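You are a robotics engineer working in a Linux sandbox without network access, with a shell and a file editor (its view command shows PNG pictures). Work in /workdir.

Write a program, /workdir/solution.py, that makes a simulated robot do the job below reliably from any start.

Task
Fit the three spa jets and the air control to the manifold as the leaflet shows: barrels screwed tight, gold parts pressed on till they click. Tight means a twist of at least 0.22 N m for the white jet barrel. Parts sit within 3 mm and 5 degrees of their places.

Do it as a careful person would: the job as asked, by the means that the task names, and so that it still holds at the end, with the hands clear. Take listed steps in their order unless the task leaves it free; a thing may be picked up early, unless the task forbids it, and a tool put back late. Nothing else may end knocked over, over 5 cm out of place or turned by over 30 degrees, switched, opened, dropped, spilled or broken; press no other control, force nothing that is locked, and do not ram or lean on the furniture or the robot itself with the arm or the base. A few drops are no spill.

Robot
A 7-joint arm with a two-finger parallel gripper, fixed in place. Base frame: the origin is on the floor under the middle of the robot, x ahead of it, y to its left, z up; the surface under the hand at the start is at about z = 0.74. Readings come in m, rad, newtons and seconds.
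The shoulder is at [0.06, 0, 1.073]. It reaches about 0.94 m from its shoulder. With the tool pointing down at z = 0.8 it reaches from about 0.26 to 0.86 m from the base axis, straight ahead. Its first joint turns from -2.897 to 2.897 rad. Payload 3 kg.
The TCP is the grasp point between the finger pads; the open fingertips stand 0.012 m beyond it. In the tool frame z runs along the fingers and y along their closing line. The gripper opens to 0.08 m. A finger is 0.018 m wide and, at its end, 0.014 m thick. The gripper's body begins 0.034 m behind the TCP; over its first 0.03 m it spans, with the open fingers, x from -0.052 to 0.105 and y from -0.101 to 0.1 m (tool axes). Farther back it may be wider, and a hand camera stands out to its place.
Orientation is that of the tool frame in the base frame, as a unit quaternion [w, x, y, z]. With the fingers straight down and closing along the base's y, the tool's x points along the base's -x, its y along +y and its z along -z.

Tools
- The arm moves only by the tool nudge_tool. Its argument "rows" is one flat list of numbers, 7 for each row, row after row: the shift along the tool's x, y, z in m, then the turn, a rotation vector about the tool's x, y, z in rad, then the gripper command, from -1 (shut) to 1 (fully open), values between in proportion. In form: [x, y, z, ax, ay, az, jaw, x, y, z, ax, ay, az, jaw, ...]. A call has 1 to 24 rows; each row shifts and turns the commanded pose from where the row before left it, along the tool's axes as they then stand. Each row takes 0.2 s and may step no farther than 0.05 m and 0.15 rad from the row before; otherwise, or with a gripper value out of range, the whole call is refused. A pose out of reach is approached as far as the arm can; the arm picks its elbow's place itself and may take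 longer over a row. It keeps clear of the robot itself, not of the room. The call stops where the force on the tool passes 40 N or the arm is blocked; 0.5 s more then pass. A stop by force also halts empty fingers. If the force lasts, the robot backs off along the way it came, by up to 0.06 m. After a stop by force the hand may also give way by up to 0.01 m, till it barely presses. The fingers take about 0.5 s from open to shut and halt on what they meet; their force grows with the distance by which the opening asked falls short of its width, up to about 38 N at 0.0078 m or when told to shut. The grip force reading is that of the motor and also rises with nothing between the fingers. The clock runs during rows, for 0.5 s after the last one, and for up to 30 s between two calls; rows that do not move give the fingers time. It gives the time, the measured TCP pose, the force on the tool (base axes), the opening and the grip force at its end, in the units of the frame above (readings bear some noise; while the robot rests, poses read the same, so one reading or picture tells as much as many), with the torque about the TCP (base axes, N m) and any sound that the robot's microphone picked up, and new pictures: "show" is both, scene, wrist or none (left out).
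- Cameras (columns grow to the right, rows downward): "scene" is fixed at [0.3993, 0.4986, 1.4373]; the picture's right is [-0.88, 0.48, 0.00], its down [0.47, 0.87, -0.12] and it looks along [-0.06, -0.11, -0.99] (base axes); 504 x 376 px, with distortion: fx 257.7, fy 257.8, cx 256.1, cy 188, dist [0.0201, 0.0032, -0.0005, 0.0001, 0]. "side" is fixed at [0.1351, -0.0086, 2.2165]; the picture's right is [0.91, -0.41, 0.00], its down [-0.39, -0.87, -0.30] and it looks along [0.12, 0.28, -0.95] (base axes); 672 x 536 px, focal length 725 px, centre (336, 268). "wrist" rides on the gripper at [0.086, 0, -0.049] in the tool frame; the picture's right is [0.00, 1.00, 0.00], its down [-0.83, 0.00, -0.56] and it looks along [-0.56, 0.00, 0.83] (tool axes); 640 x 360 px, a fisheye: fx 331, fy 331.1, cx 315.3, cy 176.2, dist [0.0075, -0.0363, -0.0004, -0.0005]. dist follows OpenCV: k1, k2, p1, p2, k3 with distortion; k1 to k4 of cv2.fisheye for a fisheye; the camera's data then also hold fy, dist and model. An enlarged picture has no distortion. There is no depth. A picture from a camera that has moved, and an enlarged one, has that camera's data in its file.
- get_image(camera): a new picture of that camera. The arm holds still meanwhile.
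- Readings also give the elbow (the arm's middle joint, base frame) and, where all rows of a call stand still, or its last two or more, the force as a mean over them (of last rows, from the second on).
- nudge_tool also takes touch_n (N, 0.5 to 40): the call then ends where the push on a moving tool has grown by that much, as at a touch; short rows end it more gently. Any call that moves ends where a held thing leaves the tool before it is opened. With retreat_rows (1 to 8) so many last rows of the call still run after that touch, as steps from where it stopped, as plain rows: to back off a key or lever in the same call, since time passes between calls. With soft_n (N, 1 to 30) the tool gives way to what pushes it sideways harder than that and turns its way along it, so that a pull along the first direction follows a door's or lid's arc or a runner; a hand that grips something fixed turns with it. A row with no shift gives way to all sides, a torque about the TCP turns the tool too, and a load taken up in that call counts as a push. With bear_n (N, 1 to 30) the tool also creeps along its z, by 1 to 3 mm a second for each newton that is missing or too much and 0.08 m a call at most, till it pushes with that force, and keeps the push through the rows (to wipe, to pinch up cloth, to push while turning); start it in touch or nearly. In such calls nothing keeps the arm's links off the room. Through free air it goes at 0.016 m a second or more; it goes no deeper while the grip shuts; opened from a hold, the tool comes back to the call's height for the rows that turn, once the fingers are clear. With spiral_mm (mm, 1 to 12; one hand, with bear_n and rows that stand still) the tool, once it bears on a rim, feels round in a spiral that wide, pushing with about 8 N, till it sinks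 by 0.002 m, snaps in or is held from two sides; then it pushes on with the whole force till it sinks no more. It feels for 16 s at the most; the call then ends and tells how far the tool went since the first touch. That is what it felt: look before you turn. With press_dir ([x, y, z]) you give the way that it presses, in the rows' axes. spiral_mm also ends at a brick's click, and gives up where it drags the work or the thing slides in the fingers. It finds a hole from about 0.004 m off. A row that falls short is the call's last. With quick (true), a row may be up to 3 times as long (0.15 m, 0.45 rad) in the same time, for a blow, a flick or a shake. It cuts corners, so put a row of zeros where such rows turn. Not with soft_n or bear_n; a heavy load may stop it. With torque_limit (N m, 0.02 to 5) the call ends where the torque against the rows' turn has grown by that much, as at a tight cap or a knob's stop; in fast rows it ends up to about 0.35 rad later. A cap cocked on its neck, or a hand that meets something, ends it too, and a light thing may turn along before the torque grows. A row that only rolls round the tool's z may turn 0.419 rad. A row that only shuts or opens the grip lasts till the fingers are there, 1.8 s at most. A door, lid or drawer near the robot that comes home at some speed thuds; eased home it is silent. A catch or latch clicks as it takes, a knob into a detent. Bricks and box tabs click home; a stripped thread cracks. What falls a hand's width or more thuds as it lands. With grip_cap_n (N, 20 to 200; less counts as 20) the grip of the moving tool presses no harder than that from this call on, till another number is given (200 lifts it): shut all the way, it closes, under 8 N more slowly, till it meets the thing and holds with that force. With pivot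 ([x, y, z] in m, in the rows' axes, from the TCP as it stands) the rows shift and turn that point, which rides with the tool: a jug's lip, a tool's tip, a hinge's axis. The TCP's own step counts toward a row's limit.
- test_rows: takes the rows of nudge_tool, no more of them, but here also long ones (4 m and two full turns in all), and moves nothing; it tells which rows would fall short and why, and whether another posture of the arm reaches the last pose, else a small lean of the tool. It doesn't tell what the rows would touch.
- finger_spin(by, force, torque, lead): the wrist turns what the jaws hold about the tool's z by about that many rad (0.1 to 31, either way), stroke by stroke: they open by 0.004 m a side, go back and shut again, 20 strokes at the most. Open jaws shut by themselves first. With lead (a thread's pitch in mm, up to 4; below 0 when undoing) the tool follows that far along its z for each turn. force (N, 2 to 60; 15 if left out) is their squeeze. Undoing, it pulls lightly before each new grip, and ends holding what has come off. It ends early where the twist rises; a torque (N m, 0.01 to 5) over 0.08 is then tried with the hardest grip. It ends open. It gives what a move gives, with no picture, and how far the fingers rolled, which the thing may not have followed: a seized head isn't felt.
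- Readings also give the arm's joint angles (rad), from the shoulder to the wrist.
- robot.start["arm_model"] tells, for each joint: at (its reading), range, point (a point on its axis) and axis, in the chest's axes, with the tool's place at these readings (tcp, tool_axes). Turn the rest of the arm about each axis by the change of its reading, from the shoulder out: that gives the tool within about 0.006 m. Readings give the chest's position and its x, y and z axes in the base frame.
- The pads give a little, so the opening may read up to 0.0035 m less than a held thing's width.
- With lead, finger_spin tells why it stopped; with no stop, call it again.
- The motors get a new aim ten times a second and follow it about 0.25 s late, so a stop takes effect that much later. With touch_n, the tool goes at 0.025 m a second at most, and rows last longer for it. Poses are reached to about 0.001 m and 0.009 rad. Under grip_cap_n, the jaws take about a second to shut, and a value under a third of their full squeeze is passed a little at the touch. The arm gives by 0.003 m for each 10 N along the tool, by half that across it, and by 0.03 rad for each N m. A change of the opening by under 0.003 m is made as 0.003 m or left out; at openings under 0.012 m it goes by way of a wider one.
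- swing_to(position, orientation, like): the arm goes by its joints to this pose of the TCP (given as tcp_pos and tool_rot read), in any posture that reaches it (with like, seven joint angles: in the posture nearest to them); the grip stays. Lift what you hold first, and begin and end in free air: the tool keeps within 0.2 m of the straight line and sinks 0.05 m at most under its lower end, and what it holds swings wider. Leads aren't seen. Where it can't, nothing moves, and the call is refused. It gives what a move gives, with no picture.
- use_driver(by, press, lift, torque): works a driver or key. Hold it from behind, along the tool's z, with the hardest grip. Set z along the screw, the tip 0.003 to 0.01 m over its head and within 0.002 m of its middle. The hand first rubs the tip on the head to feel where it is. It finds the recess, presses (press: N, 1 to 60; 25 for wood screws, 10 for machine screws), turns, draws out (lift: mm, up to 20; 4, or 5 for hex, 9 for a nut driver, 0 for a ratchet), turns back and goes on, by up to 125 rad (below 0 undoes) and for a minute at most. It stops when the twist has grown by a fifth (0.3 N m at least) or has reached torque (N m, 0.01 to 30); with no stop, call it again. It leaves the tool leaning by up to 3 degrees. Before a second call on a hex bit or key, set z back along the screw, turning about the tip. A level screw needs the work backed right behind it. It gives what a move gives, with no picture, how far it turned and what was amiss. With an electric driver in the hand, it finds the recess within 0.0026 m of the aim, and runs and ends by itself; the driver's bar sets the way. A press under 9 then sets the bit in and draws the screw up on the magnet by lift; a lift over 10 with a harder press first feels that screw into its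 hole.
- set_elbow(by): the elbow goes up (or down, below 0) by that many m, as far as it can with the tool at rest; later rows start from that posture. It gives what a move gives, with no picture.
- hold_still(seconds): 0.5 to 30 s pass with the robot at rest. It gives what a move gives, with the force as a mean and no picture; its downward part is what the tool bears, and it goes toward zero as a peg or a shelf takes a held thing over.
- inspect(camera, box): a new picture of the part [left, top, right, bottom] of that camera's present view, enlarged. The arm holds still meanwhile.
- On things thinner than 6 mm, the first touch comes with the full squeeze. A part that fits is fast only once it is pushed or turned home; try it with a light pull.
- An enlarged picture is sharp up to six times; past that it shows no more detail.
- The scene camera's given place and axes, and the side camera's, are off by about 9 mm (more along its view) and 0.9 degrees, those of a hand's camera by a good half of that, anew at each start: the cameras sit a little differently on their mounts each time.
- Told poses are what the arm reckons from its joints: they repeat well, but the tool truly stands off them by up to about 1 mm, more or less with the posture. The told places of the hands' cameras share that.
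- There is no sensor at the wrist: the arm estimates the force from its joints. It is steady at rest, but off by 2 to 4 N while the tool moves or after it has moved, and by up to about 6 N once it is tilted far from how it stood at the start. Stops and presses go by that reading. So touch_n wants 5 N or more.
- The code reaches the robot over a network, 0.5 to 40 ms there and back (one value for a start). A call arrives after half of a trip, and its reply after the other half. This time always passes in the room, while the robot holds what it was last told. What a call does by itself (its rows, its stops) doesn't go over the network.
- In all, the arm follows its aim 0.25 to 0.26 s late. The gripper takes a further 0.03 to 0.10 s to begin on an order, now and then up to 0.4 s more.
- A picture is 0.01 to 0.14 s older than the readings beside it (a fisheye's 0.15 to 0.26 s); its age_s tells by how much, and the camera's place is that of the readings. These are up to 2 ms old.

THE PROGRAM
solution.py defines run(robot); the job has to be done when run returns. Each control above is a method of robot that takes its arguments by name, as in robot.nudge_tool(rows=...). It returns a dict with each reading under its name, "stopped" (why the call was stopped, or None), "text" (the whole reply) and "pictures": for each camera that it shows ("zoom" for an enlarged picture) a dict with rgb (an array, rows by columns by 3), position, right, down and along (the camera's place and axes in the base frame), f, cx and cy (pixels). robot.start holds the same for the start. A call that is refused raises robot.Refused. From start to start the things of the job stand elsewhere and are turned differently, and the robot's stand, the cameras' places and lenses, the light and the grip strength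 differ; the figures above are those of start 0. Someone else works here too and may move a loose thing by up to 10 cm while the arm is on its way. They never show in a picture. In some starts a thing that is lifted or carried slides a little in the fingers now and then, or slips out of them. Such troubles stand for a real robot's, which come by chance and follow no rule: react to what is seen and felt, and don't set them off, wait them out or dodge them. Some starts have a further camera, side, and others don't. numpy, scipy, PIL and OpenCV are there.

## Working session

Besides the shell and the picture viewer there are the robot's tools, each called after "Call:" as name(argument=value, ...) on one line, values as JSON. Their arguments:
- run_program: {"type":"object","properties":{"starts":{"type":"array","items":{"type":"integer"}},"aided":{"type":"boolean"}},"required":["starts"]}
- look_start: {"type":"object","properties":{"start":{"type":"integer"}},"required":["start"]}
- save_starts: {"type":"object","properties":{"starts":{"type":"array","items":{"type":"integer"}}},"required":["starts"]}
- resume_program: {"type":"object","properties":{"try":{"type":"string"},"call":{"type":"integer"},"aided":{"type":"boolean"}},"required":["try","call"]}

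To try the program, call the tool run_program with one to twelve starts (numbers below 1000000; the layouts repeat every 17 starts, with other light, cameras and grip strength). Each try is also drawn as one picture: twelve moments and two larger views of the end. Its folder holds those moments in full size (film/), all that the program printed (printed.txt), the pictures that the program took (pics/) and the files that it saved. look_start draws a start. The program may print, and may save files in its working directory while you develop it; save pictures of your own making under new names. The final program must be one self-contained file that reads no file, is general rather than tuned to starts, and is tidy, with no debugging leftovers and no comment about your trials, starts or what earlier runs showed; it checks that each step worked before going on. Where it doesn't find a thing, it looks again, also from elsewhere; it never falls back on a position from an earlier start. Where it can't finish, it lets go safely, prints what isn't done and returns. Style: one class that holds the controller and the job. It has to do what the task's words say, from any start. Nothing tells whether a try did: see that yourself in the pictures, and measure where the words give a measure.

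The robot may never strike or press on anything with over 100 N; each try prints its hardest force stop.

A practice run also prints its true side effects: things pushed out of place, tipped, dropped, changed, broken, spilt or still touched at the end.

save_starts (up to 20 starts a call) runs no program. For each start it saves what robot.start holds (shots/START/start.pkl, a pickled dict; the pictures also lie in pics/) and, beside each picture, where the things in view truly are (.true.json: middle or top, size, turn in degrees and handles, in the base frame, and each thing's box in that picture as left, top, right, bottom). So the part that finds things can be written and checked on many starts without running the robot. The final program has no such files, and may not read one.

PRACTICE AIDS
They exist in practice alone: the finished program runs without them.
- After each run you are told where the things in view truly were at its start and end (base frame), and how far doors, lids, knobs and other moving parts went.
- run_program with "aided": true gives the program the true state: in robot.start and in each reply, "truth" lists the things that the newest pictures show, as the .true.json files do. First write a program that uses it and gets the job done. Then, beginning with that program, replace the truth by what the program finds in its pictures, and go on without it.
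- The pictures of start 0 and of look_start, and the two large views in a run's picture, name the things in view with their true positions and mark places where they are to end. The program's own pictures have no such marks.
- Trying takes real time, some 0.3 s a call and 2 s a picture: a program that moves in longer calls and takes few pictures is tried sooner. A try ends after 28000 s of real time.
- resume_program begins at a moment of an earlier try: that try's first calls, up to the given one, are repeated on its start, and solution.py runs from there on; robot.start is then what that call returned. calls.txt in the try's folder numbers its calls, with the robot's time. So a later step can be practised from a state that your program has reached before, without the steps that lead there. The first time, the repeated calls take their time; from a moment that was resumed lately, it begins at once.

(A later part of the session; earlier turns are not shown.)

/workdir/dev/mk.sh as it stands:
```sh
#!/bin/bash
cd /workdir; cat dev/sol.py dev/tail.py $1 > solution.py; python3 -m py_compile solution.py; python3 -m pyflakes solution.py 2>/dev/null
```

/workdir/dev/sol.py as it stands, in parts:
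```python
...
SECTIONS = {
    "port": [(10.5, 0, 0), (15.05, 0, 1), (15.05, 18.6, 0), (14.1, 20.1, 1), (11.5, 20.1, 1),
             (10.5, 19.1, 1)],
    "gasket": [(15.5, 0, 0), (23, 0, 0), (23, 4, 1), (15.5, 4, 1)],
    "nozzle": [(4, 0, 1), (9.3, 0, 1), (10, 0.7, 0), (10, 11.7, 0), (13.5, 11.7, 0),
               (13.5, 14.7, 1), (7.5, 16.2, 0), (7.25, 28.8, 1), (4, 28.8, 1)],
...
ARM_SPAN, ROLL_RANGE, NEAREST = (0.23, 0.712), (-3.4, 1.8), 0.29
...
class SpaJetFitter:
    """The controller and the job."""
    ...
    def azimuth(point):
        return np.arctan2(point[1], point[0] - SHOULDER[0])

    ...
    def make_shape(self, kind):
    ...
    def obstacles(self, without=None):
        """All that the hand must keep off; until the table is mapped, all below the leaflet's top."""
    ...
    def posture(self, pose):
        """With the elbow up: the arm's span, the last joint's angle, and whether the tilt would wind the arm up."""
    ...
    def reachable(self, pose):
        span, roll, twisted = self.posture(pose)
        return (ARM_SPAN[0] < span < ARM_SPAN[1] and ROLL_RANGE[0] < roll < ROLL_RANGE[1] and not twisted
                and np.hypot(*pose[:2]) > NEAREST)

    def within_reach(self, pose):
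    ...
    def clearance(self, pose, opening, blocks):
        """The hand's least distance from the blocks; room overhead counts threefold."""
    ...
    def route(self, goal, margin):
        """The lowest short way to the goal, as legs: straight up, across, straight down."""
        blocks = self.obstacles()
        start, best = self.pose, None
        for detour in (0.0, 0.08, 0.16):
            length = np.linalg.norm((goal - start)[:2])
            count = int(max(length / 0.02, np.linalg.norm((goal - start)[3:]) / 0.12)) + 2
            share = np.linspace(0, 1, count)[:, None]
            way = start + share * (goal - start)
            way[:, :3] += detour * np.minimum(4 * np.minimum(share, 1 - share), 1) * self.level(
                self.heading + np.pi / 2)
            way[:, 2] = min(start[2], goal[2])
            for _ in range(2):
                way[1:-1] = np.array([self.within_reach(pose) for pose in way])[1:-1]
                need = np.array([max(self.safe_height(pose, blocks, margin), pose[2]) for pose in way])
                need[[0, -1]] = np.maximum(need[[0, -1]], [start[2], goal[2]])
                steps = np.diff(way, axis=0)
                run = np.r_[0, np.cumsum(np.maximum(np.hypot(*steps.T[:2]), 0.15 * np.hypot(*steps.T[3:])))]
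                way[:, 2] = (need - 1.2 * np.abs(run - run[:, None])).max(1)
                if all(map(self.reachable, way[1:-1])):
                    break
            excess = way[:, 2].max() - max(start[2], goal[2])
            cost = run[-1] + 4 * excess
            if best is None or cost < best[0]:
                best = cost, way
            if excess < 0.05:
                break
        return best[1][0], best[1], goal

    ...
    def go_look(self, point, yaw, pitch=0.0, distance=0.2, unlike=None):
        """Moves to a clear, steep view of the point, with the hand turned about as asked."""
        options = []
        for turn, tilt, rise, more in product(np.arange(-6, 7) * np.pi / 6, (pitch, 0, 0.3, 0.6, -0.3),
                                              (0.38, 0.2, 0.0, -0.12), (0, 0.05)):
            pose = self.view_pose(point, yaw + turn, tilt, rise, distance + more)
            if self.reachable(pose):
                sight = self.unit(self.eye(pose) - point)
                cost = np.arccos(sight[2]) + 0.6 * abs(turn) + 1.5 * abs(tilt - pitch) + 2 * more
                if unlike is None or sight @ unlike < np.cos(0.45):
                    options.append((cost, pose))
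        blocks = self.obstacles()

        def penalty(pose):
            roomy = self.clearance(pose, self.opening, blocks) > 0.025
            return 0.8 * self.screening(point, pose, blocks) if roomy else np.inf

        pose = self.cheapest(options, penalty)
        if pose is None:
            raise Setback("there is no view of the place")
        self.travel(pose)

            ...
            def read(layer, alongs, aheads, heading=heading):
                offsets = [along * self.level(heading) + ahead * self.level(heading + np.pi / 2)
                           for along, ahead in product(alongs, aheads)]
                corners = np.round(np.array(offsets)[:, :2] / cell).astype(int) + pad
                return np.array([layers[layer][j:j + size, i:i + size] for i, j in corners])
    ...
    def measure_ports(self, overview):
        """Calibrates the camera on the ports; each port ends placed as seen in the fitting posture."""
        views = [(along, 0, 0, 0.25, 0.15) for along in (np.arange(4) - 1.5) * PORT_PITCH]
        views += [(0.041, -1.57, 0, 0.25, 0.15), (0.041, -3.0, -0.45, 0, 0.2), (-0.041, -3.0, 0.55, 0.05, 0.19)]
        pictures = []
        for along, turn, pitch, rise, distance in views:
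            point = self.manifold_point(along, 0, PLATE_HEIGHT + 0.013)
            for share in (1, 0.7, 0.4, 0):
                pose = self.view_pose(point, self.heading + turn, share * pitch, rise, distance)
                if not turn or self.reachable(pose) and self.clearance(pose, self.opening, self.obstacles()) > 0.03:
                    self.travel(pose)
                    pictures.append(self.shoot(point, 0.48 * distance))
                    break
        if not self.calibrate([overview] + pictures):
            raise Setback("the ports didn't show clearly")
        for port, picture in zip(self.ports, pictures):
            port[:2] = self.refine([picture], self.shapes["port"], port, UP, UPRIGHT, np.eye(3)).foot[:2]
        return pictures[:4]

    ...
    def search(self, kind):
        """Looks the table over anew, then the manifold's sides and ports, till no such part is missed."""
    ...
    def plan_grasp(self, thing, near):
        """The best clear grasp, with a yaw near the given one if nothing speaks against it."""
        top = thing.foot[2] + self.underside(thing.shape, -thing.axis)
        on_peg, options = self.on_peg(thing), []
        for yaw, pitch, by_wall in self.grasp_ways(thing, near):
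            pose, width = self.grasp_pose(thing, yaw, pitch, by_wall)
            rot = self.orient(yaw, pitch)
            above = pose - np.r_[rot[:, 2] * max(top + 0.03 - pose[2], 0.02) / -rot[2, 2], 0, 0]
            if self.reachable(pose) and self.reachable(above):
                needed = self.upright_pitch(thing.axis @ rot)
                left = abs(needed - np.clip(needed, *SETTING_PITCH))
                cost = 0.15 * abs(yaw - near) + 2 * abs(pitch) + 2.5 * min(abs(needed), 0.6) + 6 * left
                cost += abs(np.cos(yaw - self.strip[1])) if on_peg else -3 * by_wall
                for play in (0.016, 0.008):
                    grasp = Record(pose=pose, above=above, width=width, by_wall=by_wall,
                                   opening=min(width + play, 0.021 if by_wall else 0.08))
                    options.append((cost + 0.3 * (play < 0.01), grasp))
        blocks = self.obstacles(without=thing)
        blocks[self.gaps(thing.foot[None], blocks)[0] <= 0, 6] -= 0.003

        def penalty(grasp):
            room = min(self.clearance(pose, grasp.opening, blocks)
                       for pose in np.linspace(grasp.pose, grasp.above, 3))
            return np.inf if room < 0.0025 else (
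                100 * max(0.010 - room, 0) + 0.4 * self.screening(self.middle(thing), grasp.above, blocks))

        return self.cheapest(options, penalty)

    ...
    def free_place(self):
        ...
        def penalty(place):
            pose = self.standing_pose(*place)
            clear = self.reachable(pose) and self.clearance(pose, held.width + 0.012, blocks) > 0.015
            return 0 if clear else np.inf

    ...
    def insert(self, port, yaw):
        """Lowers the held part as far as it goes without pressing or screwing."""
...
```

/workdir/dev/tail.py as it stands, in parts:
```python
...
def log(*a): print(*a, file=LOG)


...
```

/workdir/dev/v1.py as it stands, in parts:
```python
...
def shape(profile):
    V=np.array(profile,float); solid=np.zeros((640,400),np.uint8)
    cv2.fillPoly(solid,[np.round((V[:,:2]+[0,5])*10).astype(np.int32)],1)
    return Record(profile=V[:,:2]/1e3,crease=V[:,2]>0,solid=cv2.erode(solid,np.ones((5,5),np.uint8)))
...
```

```bash
cd /workdir && python3 - <<'EOF'
p='dev/sol.py'; s=open(p).read()
def rep(a,b,n=1):
    global s
    assert s.count(a)==n,(a,s.count(a))
    s=s.replace(a,b)
rep('''        span, roll, twisted = self.posture(pose)
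        return (ARM_SPAN[0] < span < ARM_SPAN[1] and ROLL_RANGE[0] < roll < ROLL_RANGE[1] and not twisted
                and np.hypot(*pose[:2]) > NEAREST)
''','''        span, roll, _ = self.posture(pose)
        return ARM_SPAN[0] < span < ARM_SPAN[1] and ROLL_RANGE[0] < roll < ROLL_RANGE[1] and np.hypot(*pose[:2]) > NEAREST

    def handy(self, pose):
        return self.reachable(pose) and not self.posture(pose)[2]
''')
rep("if all(map(self.reachable, way[1:-1])):","if all(map(self.handy, way[1:-1])):")
rep('''            if self.reachable(pose):
                sight =''','''            if self.handy(pose):
                sight =''')
rep("clear = self.reachable(pose) and self.clearance(pose, held.width + 0.012","clear = self.handy(pose) and self.clearance(pose, held.width + 0.012")
rep('''                cost += abs(np.cos(yaw - self.strip[1])) if on_peg else -3 * by_wall
''','''                cost += abs(np.cos(yaw - self.strip[1])) if on_peg else -3 * by_wall
                if not self.handy(pose):
                    cost += 1 + 4 * abs(np.sin(yaw - self.azimuth(pose)) * pitch)
''')
rep('''        views += [(0.041, -1.57, 0, 0.25, 0.15), (0.041, -3.0, -0.45, 0, 0.2), (-0.041, -3.0, 0.55, 0.05, 0.19)]''',
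'''        views += [(0.041, 0, -0.45, 0, 0.2), (0.041, -3.0, 0, 0.25, 0.15), (-0.041, -3.0, 0.55, 0.05, 0.19)]''')
rep('''                if not turn or self.reachable(pose) and self.clearance(pose, self.opening, self.obstacles()) > 0.03:''',
'''                if len(pictures) < 4 or self.handy(pose) and self.clearance(pose, self.opening, self.obstacles()) > 0.03:''')
open(p,'w').write(s)
EOF
cat > dev/t11.py <<'EOF'
import sys; sys.path.insert(0,'/workdir/dev')
from sol import *
import pickle,glob,time
np.set_printoptions(precision=2,suppress=True,linewidth=200)
def load(path):
    j=SpaJetFitter.__new__(SpaJetFitter); vars(j).update(pickle.load(open(path,'rb')))
    j.shapes={k:j.make_shape(k) for k in SECTIONS}
    for t in j.things: t.shape=j.shapes[t.shape.kind]
    return j
if __name__=='__main__':
  for p in sorted(glob.glob('/workdir/runs/02[57]_*/state021.pkl')):
    j=load(p); out=[]
    for t in j.things:
        t0=time.time(); g=j.plan_grasp(t,j.heading); dt=time.time()-t0
        if g is None or abs(g.pose[4])>0.2 or not j.handy(g.pose): out.append((t.shape.kind, t.sure, None if g is None else (round(float(g.pose[3]-j.azimuth(g.pose)),2),round(float(g.pose[4]),2),j.handy(g.pose)), round(dt,1)))
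    print(p.split('/')[-2],out)
EOF
python3 dev/t11.py; cut -c1-200 runs/027_start10/log.txt | grep -v "out of reach" | sed -n '1,60p'
```

```text
025_start12 [('nozzle', np.True_, (2.87, 0.62, True), 0.2)]
025_start2 []
025_start3 []
025_start4 []
025_start5 [('barrel', np.True_, (0.47, -0.5, True), 0.2)]
025_start6 [('nozzle', np.True_, (-0.23, -0.38, True), 0.3), ('barrel', np.True_, (2.44, 0.74, True), 0.5), ('nozzle', np.True_, (0.27, -0.38, True), 0.3), ('spout', np.True_, (2.8, 0.5, True), 0.3)]
027_start10 []
027_start9 [('barrel', np.True_, (0.71, -0.38, True), 0.2)]
#21 t=39 survey ports [[297.8, -402.0, 801.8], [471.8, -227.9, 801.8]] n 20 [('barrel', 0.3), ('spout', 0.45), ('spout', 0.39)] leaflet True
#21 t=39 ===== gasket 1
#26 t=64 up gasket s=0.68 d [0.5 0.6 0. ] ax [-0. -0.] true-off [-0.3  0.1  0.2] tilt 0
#26 t=64 take gasket [519.8 -93.6 758.8] s=0.78 yaw 0.78 pitch 0.00 room 3
#30 t=72 held [-0.3  0.   8.4] w=21.0
#35 t=79 set down [625.1 -14.5 746.1] tilt 0 pitch 0.00
#37 t=81 things - [('gasket?', [625, -14, 746])] + [('gasket', [625, -15, 742])]
#39 t=85 up gasket s=0.59 d [0.6 0.6 0. ] ax [-0. -0.] true-off [-0.2 -0.8  0.2] tilt 0
#39 t=85 take gasket [624.6 -15.  741.2] s=0.89 yaw 0.78 pitch 0.00 room 27
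#42 t=89 held [ 0.1 17.8 12.1] w=8.5
#44 t=94 DROP gasket 12/18 along 41 ahead -10 foot over table 101
#45 t=95 SETBACK the gasket slipped out of the fingers
#45 t=95 ===== gasket 1
#51 t=102 loose gasket s=0.33 d [-0.8 -0.9  0.9] ax [178.3  56.5] true-off [48.5 55.7 -5.8] tilt 38
#51 t=102 loose gasket s=0.46 d [-0.5 -0.4 -5.6] ax [  11.3 -112.5] true-off [48.2 55.2  0.7] tilt 38
#51 t=102 overview [ 413.2 -286.6  739.8]
#53 t=116 overview [ 498.1 -371.5  739.8]
#55 t=119 overview [ 314.2 -187.6  739.8]
#57 t=123 overview [ 597.1 -102.8  739.8]
#59 t=128 up nozzle s=0.46 d [ 0.9 -9.8 -0. ] ax [0. 0.] true-off [ 0.1  8.9 -0.2] tilt 0
#59 t=128 things - [('nozzle', [534, 100, 754])] + [('nozzle?', [535, 98, 754]), ('barrel?', [468, -230, 825])]
#59 t=128 overview [ 229.4 -470.5  739.8]
#61 t=134 things - [] + [('spout?', [382, -357, 818])]
#61 t=134 overview [ 681.9 -187.6  739.8]
#63 t=140 up nozzle s=0.80 d [ 0.2 -0.1 -0. ] ax [-0.  0.] true-off [-0.  -0.4 -0.2] tilt 0
#63 t=140 things - [('barrel?', [468, -230, 825])] + [('barrel?', [470, -243, 825])]
#63 t=140 overview [ 314.3 -555.3  739.8]
#65 t=146 overview [498.1  -3.8 739.8]
#67 t=152 things - [('nozzle?', [535, 100, 754]), ('barrel?', [470, -243, 825])] + [('nozzle', [535, 99, 754]), ('barrel?', [460, -229, 825])]
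#67 t=152 overview [ 130.4 -371.5  739.8]
#69 t=158 overview [780.9  81.1 739.8]
#71 t=165 things - [('barrel?', [813, 120, 763])] + []
#71 t=165 overview [  45.6 -654.3  739.8]
#74 t=173 overview [865.8  -3.7 739.8]
#76 t=181 overview [ 130.4 -739.2  739.8]
#78 t=189 overview [681.9 180.1 739.8]
#81 t=198 overview [ -53.4 -555.4  739.8]
#89 t=217 loose gasket s=0.88 d [0.2 0.3 0.8] ax [  0.3 -81.9] true-off [-0.2  0.1 -0.6] tilt 0
#91 t=221 up gasket s=0.85 d [-0.  -0.5 -0. ] ax [ 0. -0.] true-off [-0.1  0.6 -0.6] tilt 0
#91 t=221 take gasket [ 582.2 -148.5  758.6] s=0.88 yaw 0.96 pitch 0.00 room 5
   #95 nudge_tool {} ['stopped in row 4: the held thing left the tool'] F [1.1, 3.8, 0.0] z 774.8
#96 t=228 held [0.1 0.  7.9] w=20.5
#101 t=236 set down [ 775.  -134.7  746.3] tilt 0 pitch -0.00
#101 t=236 overview [ 681.9 -187.6  739.8]
#103 t=239 up nozzle s=0.51 d [ 4.9 -8.2 -0. ] ax [ 0. -0.] true-off [-4.3  8.7 -0.2] tilt 0
#103 t=239 things - [('barrel?', [460, -229, 825]), ('nozzle', [534, 98, 754]), ('nozzle', [543, 37, 754]), ('gasket?', [775, -135, 746])] + [('gasket', [773, -136, 742]), ('nozzle', [539, 90, 754]), 
#103 t=239 overview [865.8  -3.7 739.8]
#105 t=244 things - [('nozzle', [539, 90, 754]), ('nozzle?', [544, 38, 754])] + [('nozzle', [543, 39, 754]), ('nozzle', [533, 100, 754])]
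#105 t=244 overview [ 597.1 -102.8  739.8]
#107 t=249 up nozzle s=0.50 d [ 2.4 -9.5 -0. ] ax [ 0. -0.] true-off [-0.6  8.9 -0.2] tilt 0
#107 t=249 things - [('barrel?', [469, -242, 825]), ('nozzle', [533, 100, 754])] + [('nozzle?', [535, 99, 754]), ('barrel?', [464, -231, 825])]
#107 t=249 overview [780.9  81.1 739.8]
#109 t=254 things - [('nozzle?', [535, 99, 754])] + [('nozzle', [534, 99, 754])]
#109 t=254 overview [498.1  -3.8 739.8]
#111 t=258 overview [681.9 180.1 739.8]
#113 t=264 overview [ 498.1 -371.5  739.8]
#115 t=270 overview [ 413.2 -286.6  739.8]
#117 t=273 overview [ 314.2 -187.6  739.8]
#119 t=277 overview [ 314.3 -555.3  739.8]
#121 t=281 overview [ 229.4 -470.5  739.8]
```

```bash
cd /workdir && cat > dev/sum.py <<'EOF'
import sys,glob,re,numpy as np
for d in sorted(glob.glob(f'/workdir/runs/{sys.argv[1]}_*'),key=lambda d:int(d.split('start')[-1])):
    L=open(d+'/log.txt').read().splitlines(); print('==',d.split('/')[-1], L[-1][:40])
    for l in L:
        if re.search('SETBACK|UNWIND|left the tool|out of reach|passed its limit|blocked|spiral|FAILED|Error|thud|crack',l) and 'finger_spin' not in l:
            l=re.sub(r' \(the readings.*?\)|the force on the tool |approached as far as the arm can: |nudge_tool ','',l); print('  ',l.strip()[:150])
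    try:
        J=np.array([eval(l[l.index('] [')+2:l.rindex('] [')+1]) for l in open(d+'/joints.txt')]); print('   j3',J[:,2].min(),J[:,2].max(),'j4',J[:,3].max(),'j5',J[:,4].min(),J[:,4].max(),'j6',J[:,5].min(),'j7',J[:,6].min(),J[:,6].max())
    except Exception as e: pass
EOF
dev/mk.sh
```

```text
(no output)
```

Call:
run_program(starts=[0,1,7,8,9,10,11,13,14,15,16], aided=true)

```text
start 0: the program ran to its end; ended at 698 s after 274 calls; force stops 0; side effects: none; picture: runs/033_start0/film.png
truly, at the start (base frame, m): black gasket middle [0.207, 0.348, 0.76], turned -15.0 degrees; blue nozzle middle [0.062, 0.459, 0.754], turned -35.0 degrees; silver ball spout middle [0.665, 0.045, 0.756], turned -129.0 degrees; black gasket middle [0.228, 0.425, 0.76], turned -15.0 degrees; blue nozzle middle [0.431, 0.459, 0.754], turned -23.0 degrees; silver ball spout middle [0.631, -0.072, 0.756], turned -118.0 degrees; black gasket middle [0.248, 0.503, 0.76], turned -15.0 degrees; blue nozzle middle [0.305, 0.612, 0.754], turned 34.0 degrees; silver ball spout middle [0.547, 0.434, 0.756], turned -144.0 degrees; red air spool middle [0.773, 0.301, 0.76], turned 47.0 degrees; white jet barrel middle [0.097, 0.676, 0.763], turned -88.0 degrees; gold face ring middle [0.354, 0.234, 0.752], turned 128.0 degrees; white jet barrel middle [0.003, 0.575, 0.763], turned -66.0 degrees; gold face ring middle [0.467, 0.166, 0.752], turned -51.0 degrees; white jet barrel middle [0.152, 0.759, 0.763], turned -80.0 degrees; gold face ring middle [0.783, 0.158, 0.752], turned 145.0 degrees
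truly, at the end (base frame, m): black gasket middle [0.45, 0.321, 0.804], turned -22.0 degrees; blue nozzle middle [0.062, 0.459, 0.754], turned -35.0 degrees; silver ball spout middle [0.665, 0.045, 0.756], turned -129.0 degrees; black gasket middle [0.392, 0.379, 0.804], turned -91.0 degrees; blue nozzle middle [0.431, 0.459, 0.754], turned -23.0 degrees; silver ball spout middle [0.631, -0.072, 0.756], turned -118.0 degrees; black gasket middle [0.245, 0.498, 0.761], turned -6.0 degrees; blue nozzle middle [0.305, 0.612, 0.754], turned 34.0 degrees; silver ball spout middle [0.547, 0.434, 0.756], turned -144.0 degrees; red air spool middle [0.773, 0.301, 0.76], turned 47.0 degrees; white jet barrel middle [0.097, 0.676, 0.763], turned -88.0 degrees; gold face ring middle [0.354, 0.234, 0.752], turned 128.0 degrees; white jet barrel middle [0.003, 0.575, 0.763], turned -66.0 degrees; gold face ring middle [0.467, 0.166, 0.752], turned -51.0 degrees; white jet barrel middle [0.152, 0.759, 0.763], turned -80.0 degrees; gold face ring middle [0.783, 0.158, 0.752], turned 145.0 degrees
The gasket for port 3: the gasket slipped out of the fingers.
The gasket for port 3: the fingers met something on their way to the gasket.
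The gasket for port 3: the gasket slipped out of the fingers.
The gasket for port 3: the fingers have no room round the gasket.
The gasket for port 3: the fingers have no room round the gasket.
The gasket for port 4: the fingers have no room round the gasket.
The gasket for port 4: the fingers have no room round the gasket.
The gasket for port 4: the fingers have no room round the gasket.
The gasket for port 4: the fingers have no room round the gasket.
The gasket for port 4: the fingers have no room round the gasket.
The gasket for port 4: the fingers have no room round the gasket.
The gasket for port 4: the fingers have no room round the gasket.
The gasket for port 4: the fingers have no room round the gasket.
The gasket for port 4: the fingers have no room round the gasket.
The gasket for port 4: the fingers have no room round the gasket.
The gasket for port 4: the fingers have no room round the gasket.
The gasket for port 4: the fingers have no room round the gasket.
The gasket for port 4: the fingers have no room round the gasket.
The gasket for port 4: the fingers have no room round the gasket.
Stopping, as the gasket couldn't be fitted. Not done: the gasket on port 4, the nozzle on port 2, the nozzle on port 3, the nozzle on port 4, the barrel on port 2, the barrel on port 3, the barrel on port 4, the spout on port 2, the spout on port 3, the spout on port 4, the ring on port 2, the ring on port 3, the ring on port 4, the spool on port 1, the cap on port 1.

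start 1: the program ran to its end; ended at 852 s after 359 calls; force stops 1, the hardest at 40 N; side effects: none; picture: runs/033_start1/film.png
truly, at the start (base frame, m): black gasket middle [0.2, 0.467, 0.76], turned -53.0 degrees; blue nozzle middle [0.084, 0.524, 0.754], turned 55.0 degrees; silver ball spout middle [0.773, 0.064, 0.756], turned 147.0 degrees; black gasket middle [0.264, 0.515, 0.76], turned -53.0 degrees; blue nozzle middle [0.375, 0.273, 0.754], turned -33.0 degrees; silver ball spout middle [0.691, 0.05, 0.756], turned 85.0 degrees; black gasket middle [0.327, 0.563, 0.76], turned -53.0 degrees; blue nozzle middle [0.15, 0.654, 0.754], turned 88.0 degrees; silver ball spout middle [0.696, 0.254, 0.756], turned -73.0 degrees; red air spool middle [0.736, -0.109, 0.76], turned 164.0 degrees; white jet barrel middle [0.317, 0.35, 0.763], turned -107.0 degrees; gold face ring middle [0.562, 0.07, 0.752], turned 161.0 degrees; white jet barrel middle [0.477, 0.471, 0.763], turned -7.0 degrees; gold face ring middle [0.326, 0.224, 0.752], turned 155.0 degrees; white jet barrel middle [0.027, 0.637, 0.763], turned -173.0 degrees; gold face ring middle [0.608, 0.358, 0.752], turned 142.0 degrees
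truly, at the end (base frame, m): black gasket middle [0.369, 0.402, 0.804], turned -10.0 degrees; blue nozzle middle [0.427, 0.343, 0.824], turned 55.0 degrees; silver ball spout middle [0.369, 0.402, 0.86], turned 147.0 degrees; black gasket middle [0.484, 0.285, 0.804], turned -38.0 degrees; blue nozzle middle [0.485, 0.285, 0.824], turned 57.0 degrees; silver ball spout middle [0.427, 0.344, 0.86], turned 85.0 degrees; black gasket middle [0.427, 0.344, 0.804], turned -53.0 degrees; blue nozzle middle [0.369, 0.402, 0.824], turned 88.0 degrees; silver ball spout middle [0.485, 0.286, 0.86], turned -52.0 degrees; red air spool middle [0.543, 0.228, 0.826], turned 164.0 degrees; white jet barrel middle [0.485, 0.286, 0.829], turned -25.0 degrees; gold face ring middle [0.369, 0.402, 0.855], turned 161.0 degrees; white jet barrel middle [0.427, 0.344, 0.829], turned -82.0 degrees; gold face ring middle [0.427, 0.344, 0.855], turned -164.0 degrees; white jet barrel middle [0.369, 0.402, 0.829], turned 173.0 degrees; gold face ring middle [0.485, 0.286, 0.855], turned -148.0 degrees
The gasket for port 4: the gasket had shifted in the fingers.
All parts are fitted.

start 7: the program ran to its end; ended at 1049 s after 450 calls; force stops 2, the hardest at 40 N; side effects: none; picture: runs/033_start7/film.png
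truly, at the start (base frame, m): black gasket middle [0.575, -0.127, 0.76], turned -132.0 degrees; blue nozzle middle [0.36, -0.135, 0.754], turned 26.0 degrees; silver ball spout middle [0.259, -0.361, 0.756], turned -19.0 degrees; black gasket middle [0.635, -0.181, 0.76], turned -132.0 degrees; blue nozzle middle [0.505, -0.069, 0.754], turned -51.0 degrees; silver ball spout middle [0.451, -0.366, 0.756], turned -70.0 degrees; black gasket middle [0.694, -0.234, 0.76], turned -132.0 degrees; blue nozzle middle [0.538, -0.319, 0.754], turned 121.0 degrees; silver ball spout middle [0.35, -0.447, 0.756], turned 88.0 degrees; red air spool middle [0.079, -0.555, 0.76], turned -169.0 degrees; white jet barrel middle [0.411, -0.181, 0.763], turned 72.0 degrees; gold face ring middle [0.048, -0.486, 0.752], turned -146.0 degrees; white jet barrel middle [0.665, -0.039, 0.763], turned 10.0 degrees; gold face ring middle [0.176, -0.327, 0.752], turned 135.0 degrees; white jet barrel middle [0.849, -0.152, 0.763], turned 100.0 degrees; gold face ring middle [0.146, -0.698, 0.752], turned -162.0 degrees
truly, at the end (base frame, m): black gasket middle [0.356, -0.345, 0.804], turned -140.0 degrees; blue nozzle middle [0.414, -0.286, 0.824], turned 77.0 degrees; silver ball spout middle [0.415, -0.286, 0.86], turned 71.0 degrees; black gasket middle [0.415, -0.286, 0.804], turned -100.0 degrees; blue nozzle middle [0.472, -0.228, 0.824], turned -51.0 degrees; silver ball spout middle [0.357, -0.344, 0.86], turned -148.0 degrees; black gasket middle [0.473, -0.228, 0.804], turned -131.0 degrees; blue nozzle middle [0.357, -0.344, 0.824], turned 52.0 degrees; silver ball spout middle [0.472, -0.227, 0.86], turned -2.0 degrees; red air spool middle [0.299, -0.402, 0.826],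 turned 31.0 degrees; white jet barrel middle [0.356, -0.344, 0.829], turned 152.0 degrees; gold face ring middle [0.414, -0.286, 0.855], turned -155.0 degrees; white jet barrel middle [0.414, -0.286, 0.829], turned 123.0 degrees; gold face ring middle [0.356, -0.344, 0.855], turned 175.0 degrees; white jet barrel middle [0.472, -0.228, 0.829], turned 89.0 degrees; gold face ring middle [0.472, -0.228, 0.855], turned -161.0 degrees
The gasket for port 4: the gasket is no longer where it was.
The gasket for port 4: the gasket is no longer where it was.
The gasket for port 4: the gasket is no longer where it was.
The spool for port 1: the spool slipped out of the fingers.
The spool for port 1: the hand didn't get to its place.
The spool for port 1: the hand didn't get to its place.
The spool for port 1: the hand didn't get to its place.
The spool for port 1: the hand didn't get to its place.
The spool for port 1: the hand didn't get to its place.
The spool for port 1: the hand didn't get to its place.
The spool for port 1: the hand didn't get to its place.
The spool for port 1: the hand didn't get to its place.
The spool for port 1: the hand didn't get to its place.
The spool for port 1: the spool had shifted in the fingers.
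The spool for port 1: the spool is no longer where it was.
All parts are fitted.

start 8: the program ran to its end; ended at 878 s after 377 calls; force stops 1, the hardest at 40 N; side effects: none; picture: runs/033_start8/film.png
truly, at the start (base frame, m): black gasket middle [0.157, 0.462, 0.76], turned -32.0 degrees; blue nozzle middle [-0.045, 0.646, 0.754], turned 68.0 degrees; silver ball spout middle [0.598, -0.088, 0.756], turned 149.0 degrees; black gasket middle [0.199, 0.529, 0.76], turned -32.0 degrees; blue nozzle middle [0.282, 0.365, 0.754], turned 114.0 degrees; silver ball spout middle [0.743, 0.054, 0.756], turned 124.0 degrees; black gasket middle [0.242, 0.597, 0.76], turned -32.0 degrees; blue nozzle middle [0.198, 0.376, 0.754], turned -122.0 degrees; silver ball spout middle [0.378, 0.219, 0.756], turned -83.0 degrees; red air spool middle [0.587, 0.063, 0.76], turned 114.0 degrees; white jet barrel middle [0.318, 0.671, 0.763], turned 74.0 degrees; gold face ring middle [0.685, -0.069, 0.752], turned 11.0 degrees; white jet barrel middle [0.124, 0.614, 0.763], turned 56.0 degrees; gold face ring middle [0.655, 0.245, 0.752], turned 4.0 degrees; white jet barrel middle [0.225, 0.735, 0.763], turned -4.0 degrees; gold face ring middle [0.657, 0.11, 0.752], turned 140.0 degrees
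truly, at the end (base frame, m): black gasket middle [0.449, 0.321, 0.804], turned -30.0 degrees; blue nozzle middle [0.334, 0.437, 0.824], turned 68.0 degrees; silver ball spout middle [0.334, 0.436, 0.86], turned 149.0 degrees; black gasket middle [0.392, 0.379, 0.804], turned 30.0 degrees; blue nozzle middle [0.449, 0.321, 0.824], turned -156.0 degrees; silver ball spout middle [0.391, 0.379, 0.86], turned 124.0 degrees; black gasket middle [0.334, 0.437, 0.804], turned -31.0 degrees; blue nozzle middle [0.392, 0.379, 0.824], turned -142.0 degrees; silver ball spout middle [0.449, 0.321, 0.86], turned -61.0 degrees; red air spool middle [0.508, 0.263, 0.826], turned 114.0 degrees; white jet barrel middle [0.45, 0.321, 0.829], turned 65.0 degrees; gold face ring middle [0.334, 0.437, 0.855], turned 11.0 degrees; white jet barrel middle [0.392, 0.379, 0.829], turned 40.0 degrees; gold face ring middle [0.45, 0.321, 0.855], turned 3.0 degrees; white jet barrel middle [0.334, 0.437, 0.829], turned -17.0 degrees; gold face ring middle [0.392, 0.379, 0.855], turned 131.0 degrees
The gasket for port 2: the gasket had shifted in the fingers.
All parts are fitted.

start 9: the program ran to its end; ended at 976 s after 394 calls; force stops 1, the hardest at 40 N; side effects: none; picture: runs/033_start9/film.png
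truly, at the start (base frame, m): black gasket middle [0.171, 0.558, 0.76], turned -60.0 degrees; blue nozzle middle [0.122, 0.481, 0.754], turned 61.0 degrees; silver ball spout middle [0.299, 0.233, 0.756], turned -104.0 degrees; black gasket middle [0.24, 0.599, 0.76], turned -60.0 degrees; blue nozzle middle [0.224, 0.285, 0.754], turned 9.0 degrees; silver ball spout middle [0.744, 0.037, 0.756], turned -155.0 degrees; black gasket middle [0.31, 0.639, 0.76], turned -60.0 degrees; blue nozzle middle [0.47, 0.424, 0.754], turned 17.0 degrees; silver ball spout middle [0.569, 0.29, 0.756], turned 61.0 degrees; red air spool middle [0.423, 0.081, 0.76], turned -93.0 degrees; white jet barrel middle [0.152, 0.339, 0.763], turned -108.0 degrees; gold face ring middle [0.62, 0.014, 0.752], turned 62.0 degrees; white jet barrel middle [0.02, 0.635, 0.763], turned 137.0 degrees; gold face ring middle [0.624, 0.181, 0.752], turned 22.0 degrees; white jet barrel middle [0.281, 0.812, 0.763], turned 137.0 degrees; gold face ring middle [0.446, 0.19, 0.752], turned -173.0 degrees
truly, at the end (base frame, m): black gasket middle [0.299, 0.472, 0.804], turned -89.0 degrees; blue nozzle middle [0.299, 0.472, 0.824], turned 61.0 degrees; silver ball spout middle [0.356, 0.414, 0.86], turned -101.0 degrees; black gasket middle [0.414, 0.357, 0.804], turned -80.0 degrees; blue nozzle middle [0.357, 0.414, 0.824], turned 10.0 degrees; silver ball spout middle [0.299, 0.473, 0.86], turned -155.0 degrees; black gasket middle [0.356, 0.414, 0.804], turned -87.0 degrees; blue nozzle middle [0.414, 0.357, 0.824], turned -73.0 degrees; silver ball spout middle [0.414, 0.356, 0.86], turned 171.0 degrees; red air spool middle [0.473, 0.299, 0.826], turned -94.0 degrees; white jet barrel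 middle [0.414, 0.356, 0.829], turned -121.0 degrees; gold face ring middle [0.298, 0.472, 0.855], turned 81.0 degrees; white jet barrel middle [0.356, 0.414, 0.829], turned 130.0 degrees; gold face ring middle [0.356, 0.414, 0.855], turned 29.0 degrees; white jet barrel middle [0.298, 0.472, 0.829], turned 117.0 degrees; gold face ring middle [0.414, 0.356, 0.855], turned -133.0 degrees
The barrel for port 3: the barrel slipped out of the fingers.
The spout for port 4: the fingers have no room round the spout.
The spout for port 4: the fingers have no room round the spout.
The spout for port 4: the fingers have no room round the spout.
The ring for port 4: the ring had shifted in the fingers.
All parts are fitted.

start 10: the program ran to its end; ended at 883 s after 347 calls; force stops 52, the hardest at 55 N; side effects: none; picture: runs/033_start10/film.png
truly, at the start (base frame, m): black gasket middle [0.46, -0.041, 0.76], turned -131.0 degrees; blue nozzle middle [0.544, 0.038, 0.754], turned -44.0 degrees; silver ball spout middle [0.3, -0.213, 0.756], turned -35.0 degrees; black gasket middle [0.52, -0.093, 0.76], turned -131.0 degrees; blue nozzle middle [0.535, 0.099, 0.754], turned 178.0 degrees; silver ball spout middle [0.096, -0.38, 0.756], turned 57.0 degrees; black gasket middle [0.58, -0.146, 0.76], turned -131.0 degrees; blue nozzle middle [0.688, -0.085, 0.754], turned 93.0 degrees; silver ball spout middle [-0.031, -0.633, 0.756], turned 171.0 degrees; red air spool middle [0.189, -0.614, 0.76], turned 161.0 degrees; white jet barrel middle [0.792, -0.001, 0.763], turned -7.0 degrees; gold face ring middle [0.188, -0.452, 0.752], turned -6.0 degrees; white jet barrel middle [0.397, -0.158, 0.763], turned 98.0 degrees; gold face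 ring middle [0.326, -0.628, 0.752], turned -128.0 degrees; white jet barrel middle [0.639, 0.072, 0.763], turned 75.0 degrees; gold face ring middle [0.088, -0.698, 0.752], turned -12.0 degrees
truly, at the end (base frame, m): black gasket middle [0.472, -0.228, 0.804], turned -141.0 degrees; blue nozzle middle [0.414, -0.286, 0.824], turned -44.0 degrees; silver ball spout middle [0.3, -0.213, 0.756], turned -35.0 degrees; black gasket middle [0.356, -0.343, 0.804], turned -151.0 degrees; blue nozzle middle [0.472, -0.228, 0.824], turned 178.0 degrees; silver ball spout middle [0.096, -0.38, 0.756], turned 57.0 degrees; black gasket middle [0.414, -0.286, 0.804], turned -142.0 degrees; blue nozzle middle [0.356, -0.343, 0.824], turned 96.0 degrees; silver ball spout middle [-0.031, -0.633, 0.756], turned 171.0 degrees; red air spool middle [0.189, -0.614, 0.76], turned 161.0 degrees; white jet barrel middle [0.472, -0.228, 0.829], turned -18.0 degrees; gold face ring middle [0.188, -0.452, 0.752], turned -6.0 degrees; white jet barrel middle [0.356, -0.344, 0.829], turned 13.0 degrees; gold face ring middle [0.326, -0.628, 0.752], turned -128.0 degrees; white jet barrel middle [0.414, -0.286, 0.829], turned 60.0 degrees; gold face ring middle [0.088, -0.698, 0.752], turned -12.0 degrees
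The gasket for port 2: the gasket clung to its peg.
The gasket for port 2: the gasket had shifted in the fingers.
The spout for port 2: what looked like a loose spout isn't one.
The spout for port 2: the spout is no longer where it was.
The spout for port 2: the hand didn't get to its place.
The spout for port 2: the hand didn't get to its place.
The spout for port 2: the hand didn't get to its place.
The spout for port 2: the hand didn't get to its place.
The spout for port 2: the hand didn't get to its place.
The spout for port 2: the hand didn't get to its place.
The spout for port 2: the hand didn't get to its place.
The spout for port 2: the hand didn't get to its place.
The spout for port 2: the hand didn't get to its place.
The spout for port 2: the hand didn't get to its place.
The spout for port 2: the hand didn't get to its place.
The spout for port 2: the hand didn't get to its place.
Stopping, as the spout couldn't be fitted. Not done: the spout on port 2, the spout on port 3, the spout on port 4, the ring on port 2, the ring on port 3, the ring on port 4, the spool on port 1, the cap on port 1.
Clearing the hand: the spout slipped out of the fingers.

start 11: the program ran to its end; ended at 901 s after 385 calls; force stops 0; side effects: none; picture: runs/033_start11/film.png
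truly, at the start (base frame, m): black gasket middle [0.474, 0.391, 0.76], turned -91.0 degrees; blue nozzle middle [0.449, 0.214, 0.754], turned -150.0 degrees; silver ball spout middle [0.692, -0.02, 0.756], turned 76.0 degrees; black gasket middle [0.554, 0.389, 0.76], turned -91.0 degrees; blue nozzle middle [0.728, 0.3, 0.754], turned -131.0 degrees; silver ball spout middle [0.606, -0.233, 0.756], turned -100.0 degrees; black gasket middle [0.634, 0.387, 0.76], turned -91.0 degrees; blue nozzle middle [0.586, 0.47, 0.754], turned -112.0 degrees; silver ball spout middle [0.516, -0.023, 0.756], turned -161.0 degrees; red air spool middle [0.576, -0.428, 0.76], turned 108.0 degrees; white jet barrel middle [0.806, 0.324, 0.763], turned 121.0 degrees; gold face ring middle [0.493, -0.238, 0.752], turned 10.0 degrees; white jet barrel middle [0.532, 0.621, 0.763], turned -149.0 degrees; gold face ring middle [0.434, 0.133, 0.752], turned -16.0 degrees; white jet barrel middle [0.469, 0.473, 0.763], turned 134.0 degrees; gold face ring middle [0.704, 0.086, 0.752], turned -166.0 degrees
truly, at the end (base frame, m): black gasket middle [0.595, 0.141, 0.804], turned -112.0 degrees; blue nozzle middle [0.595, 0.059, 0.824], turned 163.0 degrees; silver ball spout middle [0.595, 0.142, 0.86], turned 37.0 degrees; black gasket middle [0.595, 0.059, 0.804], turned -136.0 degrees; blue nozzle middle [0.595, 0.141, 0.824], turned -131.0 degrees; silver ball spout middle [0.595, 0.224, 0.86], turned -100.0 degrees; black gasket middle [0.595, 0.222, 0.804], turned -53.0 degrees; blue nozzle middle [0.595, 0.223, 0.824], turned -112.0 degrees; silver ball spout middle [0.595, 0.059, 0.86], turned -81.0 degrees; red air spool middle [0.596, -0.023, 0.826], turned 108.0 degrees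; white jet barrel middle [0.595, 0.059, 0.829], turned 155.0 degrees; gold face ring middle [0.595, 0.223, 0.855], turned 14.0 degrees; white jet barrel middle [0.595, 0.223, 0.829], turned -156.0 degrees; gold face ring middle [0.595, 0.141, 0.855], turned -16.0 degrees; white jet barrel middle [0.595, 0.141, 0.829], turned 123.0 degrees; gold face ring middle [0.595, 0.059, 0.855], turned 104.0 degrees
The gasket for port 2: the gasket clung to its peg.
The gasket for port 2: the gasket is no longer where it was.
The gasket for port 3: the gasket is no longer where it was.
The gasket for port 3: the gasket is no longer where it was.
The gasket for port 4: the gasket clung to its peg.
All parts are fitted.

start 13: the program ran to its end; ended at 872 s after 368 calls; force stops 1, the hardest at 40 N; side effects: none; picture: runs/033_start13/film.png
truly, at the start (base frame, m): black gasket middle [0.313, 0.488, 0.76], turned -40.0 degrees; blue nozzle middle [0.363, 0.213, 0.754], turned 20.0 degrees; silver ball spout middle [0.697, 0.263, 0.756], turned 101.0 degrees; black gasket middle [0.364, 0.549, 0.76], turned -40.0 degrees; blue nozzle middle [0.326, 0.282, 0.754], turned 156.0 degrees; silver ball spout middle [0.695, 0.336, 0.756], turned -80.0 degrees; black gasket middle [0.416, 0.61, 0.76], turned -40.0 degrees; blue nozzle middle [0.197, 0.534, 0.754], turned 139.0 degrees; silver ball spout middle [0.774, 0.065, 0.756], turned 160.0 degrees; red air spool middle [0.491, 0.13, 0.76], turned 37.0 degrees; white jet barrel middle [0.222, 0.627, 0.763], turned 161.0 degrees; gold face ring middle [0.814, 0.361, 0.752], turned -97.0 degrees; white jet barrel middle [0.152, 0.694, 0.763], turned -116.0 degrees; gold face ring middle [0.604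, 0.035, 0.752], turned -169.0 degrees; white jet barrel middle [0.258, 0.354, 0.763], turned 137.0 degrees; gold face ring middle [0.828, 0.113, 0.752], turned -17.0 degrees
truly, at the end (base frame, m): black gasket middle [0.521, 0.321, 0.804], turned -51.0 degrees; blue nozzle middle [0.521, 0.322, 0.824], turned 20.0 degrees; silver ball spout middle [0.463, 0.379, 0.86], turned 101.0 degrees; black gasket middle [0.463, 0.379, 0.804], turned -57.0 degrees; blue nozzle middle [0.462, 0.379, 0.824], turned 155.0 degrees; silver ball spout middle [0.52, 0.321, 0.86], turned -78.0 degrees; black gasket middle [0.404, 0.437, 0.804], turned -90.0 degrees; blue nozzle middle [0.404, 0.437, 0.824], turned 157.0 degrees; silver ball spout middle [0.405, 0.437, 0.86], turned 166.0 degrees; red air spool middle [0.579, 0.263, 0.826], turned 37.0 degrees; white jet barrel middle [0.462, 0.379, 0.829], turned 152.0 degrees; gold face ring middle [0.52, 0.321, 0.855], turned -7.0 degrees; white jet barrel middle [0.404, 0.437, 0.829], turned -130.0 degrees; gold face ring middle [0.462, 0.379, 0.855], turned -169.0 degrees; white jet barrel middle [0.52, 0.321, 0.829], turned 128.0 degrees; gold face ring middle [0.404, 0.437, 0.855], turned -17.0 degrees
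The nozzle for port 4: the nozzle is no longer where it was.
The nozzle for port 4: the nozzle is no longer where it was.
The spout for port 4: the spout slipped out of the fingers.
All parts are fitted.

start 14: the program ran to its end; ended at 885 s after 336 calls; force stops 0; side effects: none; picture: runs/033_start14/film.png
truly, at the start (base frame, m): black gasket middle [0.17, 0.46, 0.76], turned -45.0 degrees; blue nozzle middle [0.151, 0.542, 0.754], turned 99.0 degrees; silver ball spout middle [0.661, 0.249, 0.756], turned -169.0 degrees; black gasket middle [0.226, 0.516, 0.76], turned -45.0 degrees; blue nozzle middle [0.197, 0.678, 0.754], turned -174.0 degrees; silver ball spout middle [0.392, 0.269, 0.756], turned -162.0 degrees; black gasket middle [0.283, 0.573, 0.76], turned -45.0 degrees; blue nozzle middle [0.167, 0.623, 0.754], turned -76.0 degrees; silver ball spout middle [0.536, 0.019, 0.756], turned 74.0 degrees; red air spool middle [0.661, 0.031, 0.76], turned -131.0 degrees; white jet barrel middle [0.294, 0.33, 0.763], turned -71.0 degrees; gold face ring middle [0.724, 0.3, 0.752], turned 105.0 degrees; white jet barrel middle [0.182, 0.344, 0.763], turned 147.0 degrees; gold face ring middle [0.396, 0.157, 0.752], turned -169.0 degrees; white jet barrel middle [0.412, 0.479, 0.763], turned 75.0 degrees; gold face ring middle [0.524, 0.45, 0.752], turned -54.0 degrees
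truly, at the end (base frame, m): black gasket middle [0.335, 0.437, 0.804], turned -44.0 degrees; blue nozzle middle [0.45, 0.321, 0.824], turned 99.0 degrees; silver ball spout middle [0.391, 0.379, 0.86], turned -169.0 degrees; black gasket middle [0.45, 0.322, 0.804], turned -38.0 degrees; blue nozzle middle [0.334, 0.437, 0.824], turned -174.0 degrees; silver ball spout middle [0.45, 0.321, 0.86], turned -73.0 degrees; black gasket middle [0.391, 0.378, 0.804], turned -32.0 degrees; blue nozzle middle [0.392, 0.38, 0.824], turned -76.0 degrees; silver ball spout middle [0.467, 0.249, 0.753], turned 126.0 degrees; red air spool middle [0.661, 0.031, 0.76], turned -131.0 degrees; white jet barrel middle [0.45, 0.321, 0.829], turned -5.0 degrees; gold face ring middle [0.724, 0.3, 0.752], turned 105.0 degrees; white jet barrel middle [0.334, 0.437, 0.829], turned 133.0 degrees; gold face ring middle [0.396, 0.157, 0.752], turned -169.0 degrees; white jet barrel middle [0.392, 0.379, 0.829], turned -25.0 degrees; gold face ring middle [0.524, 0.45, 0.752], turned -54.0 degrees
The spout for port 4: the spout slipped out of the fingers.
Stopping, as no spout was found. Not done: the spout on port 4, the ring on port 2, the ring on port 3, the ring on port 4, the spool on port 1, the cap on port 1.

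start 15: the program ran to its end; ended at 860 s after 363 calls; force stops 1, the hardest at 40 N; side effects: none; picture: runs/033_start15/film.png
truly, at the start (base frame, m): black gasket middle [0.214, 0.606, 0.76], turned -58.0 degrees; blue nozzle middle [0.463, 0.461, 0.754], turned -4.0 degrees; silver ball spout middle [0.344, 0.401, 0.756], turned 147.0 degrees; black gasket middle [0.282, 0.648, 0.76], turned -58.0 degrees; blue nozzle middle [0.132, 0.683, 0.754], turned -11.0 degrees; silver ball spout middle [0.489, 0.544, 0.756], turned 2.0 degrees; black gasket middle [0.35, 0.69, 0.76], turned -58.0 degrees; blue nozzle middle [0.235, 0.452, 0.754], turned -117.0 degrees; silver ball spout middle [0.867, 0.24, 0.756], turned 52.0 degrees; red air spool middle [0.685, -0.013, 0.76], turned -101.0 degrees; white jet barrel middle [0.161, 0.752, 0.763], turned 145.0 degrees; gold face ring middle [0.443, 0.2, 0.752], turned -31.0 degrees; white jet barrel middle [0.041, 0.747, 0.763], turned 57.0 degrees; gold face ring middle [0.603, 0.355, 0.752], turned 79.0 degrees; white jet barrel middle [0.053, 0.623, 0.763], turned -95.0 degrees; gold face ring middle [0.789, 0.263, 0.752], turned -111.0 degrees
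truly, at the end (base frame, m): black gasket middle [0.392, 0.449, 0.804], turned -60.0 degrees; blue nozzle middle [0.45, 0.392, 0.824], turned -94.0 degrees; silver ball spout middle [0.45, 0.392, 0.86], turned -134.0 degrees; black gasket middle [0.45, 0.391, 0.804], turned -65.0 degrees; blue nozzle middle [0.334, 0.508, 0.824], turned -11.0 degrees; silver ball spout middle [0.392, 0.45, 0.86], turned 2.0 degrees; black gasket middle [0.333, 0.508, 0.804], turned -49.0 degrees; blue nozzle middle [0.392, 0.45, 0.824], turned -167.0 degrees; silver ball spout middle [0.334, 0.508, 0.86], turned -8.0 degrees; red air spool middle [0.508, 0.334, 0.826], turned -101.0 degrees; white jet barrel middle [0.392, 0.45, 0.829], turned 116.0 degrees; gold face ring middle [0.392, 0.45, 0.855], turned -1.0 degrees; white jet barrel middle [0.334, 0.508, 0.829], turned 43.0 degrees; gold face ring middle [0.45, 0.392, 0.855], turned 169.0 degrees; white jet barrel middle [0.45, 0.392, 0.829], turned -110.0 degrees; gold face ring middle [0.334, 0.508, 0.855], turned -112.0 degrees
The gasket for port 3: the gasket had shifted in the fingers.
All parts are fitted.

start 16: the program ran to its end; ended at 845 s after 345 calls; force stops 0; side effects: none; picture: runs/033_start16/film.png
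truly, at the start (base frame, m): black gasket middle [0.106, 0.525, 0.76], turned -32.0 degrees; blue nozzle middle [0.063, 0.686, 0.754], turned -21.0 degrees; silver ball spout middle [0.307, 0.361, 0.756], turned 68.0 degrees; black gasket middle [0.148, 0.592, 0.76], turned -32.0 degrees; blue nozzle middle [0.148, 0.398, 0.754], turned -60.0 degrees; silver ball spout middle [0.353, 0.217, 0.756], turned -130.0 degrees; black gasket middle [0.191, 0.66, 0.76], turned -32.0 degrees; blue nozzle middle [-0.099, 0.679, 0.754], turned 48.0 degrees; silver ball spout middle [0.442, 0.188, 0.756], turned 82.0 degrees; red air spool middle [0.328, 0.268, 0.76], turned 94.0 degrees; white jet barrel middle [0.011, 0.62, 0.763], turned 154.0 degrees; gold face ring middle [0.577, 0.291, 0.752], turned 163.0 degrees; white jet barrel middle [0.184, 0.463, 0.763], turned 28.0 degrees; gold face ring middle [0.652, 0.162, 0.752], turned -75.0 degrees; white jet barrel middle [0.097, 0.795, 0.763], turned 98.0 degrees; gold face ring middle [0.627, 0.019, 0.752], turned -109.0 degrees
truly, at the end (base frame, m): black gasket middle [0.379, 0.392, 0.804], turned 119.0 degrees; blue nozzle middle [0.321, 0.45, 0.824], turned -21.0 degrees; silver ball spout middle [0.379, 0.392, 0.86], turned 168.0 degrees; black gasket middle [0.321, 0.449, 0.804], turned 81.0 degrees; silver ball spout middle [0.321, 0.45, 0.86], turned -130.0 degrees; black gasket middle [0.262, 0.507, 0.804], turned 80.0 degrees; blue nozzle middle [0.263, 0.508, 0.824], turned 48.0 degrees; silver ball spout middle [0.263, 0.508, 0.86], turned 80.0 degrees; red air spool middle [0.437, 0.334, 0.826], turned 165.0 degrees; white jet barrel middle [0.321, 0.45, 0.829], turned 139.0 degrees; gold face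 ring middle [0.379, 0.392, 0.855], turned 162.0 degrees; white jet barrel middle [0.379, 0.392, 0.829], turned 102.0 degrees; gold face ring middle [0.321, 0.45, 0.855], turned -75.0 degrees; white jet barrel middle [0.263, 0.508, 0.829], turned 85.0 degrees; gold face ring middle [0.263, 0.508, 0.855], turned -110.0 degrees; gold air knob middle [0.437, 0.334, 0.846], turned 1.0 degrees
All parts are fitted.
```

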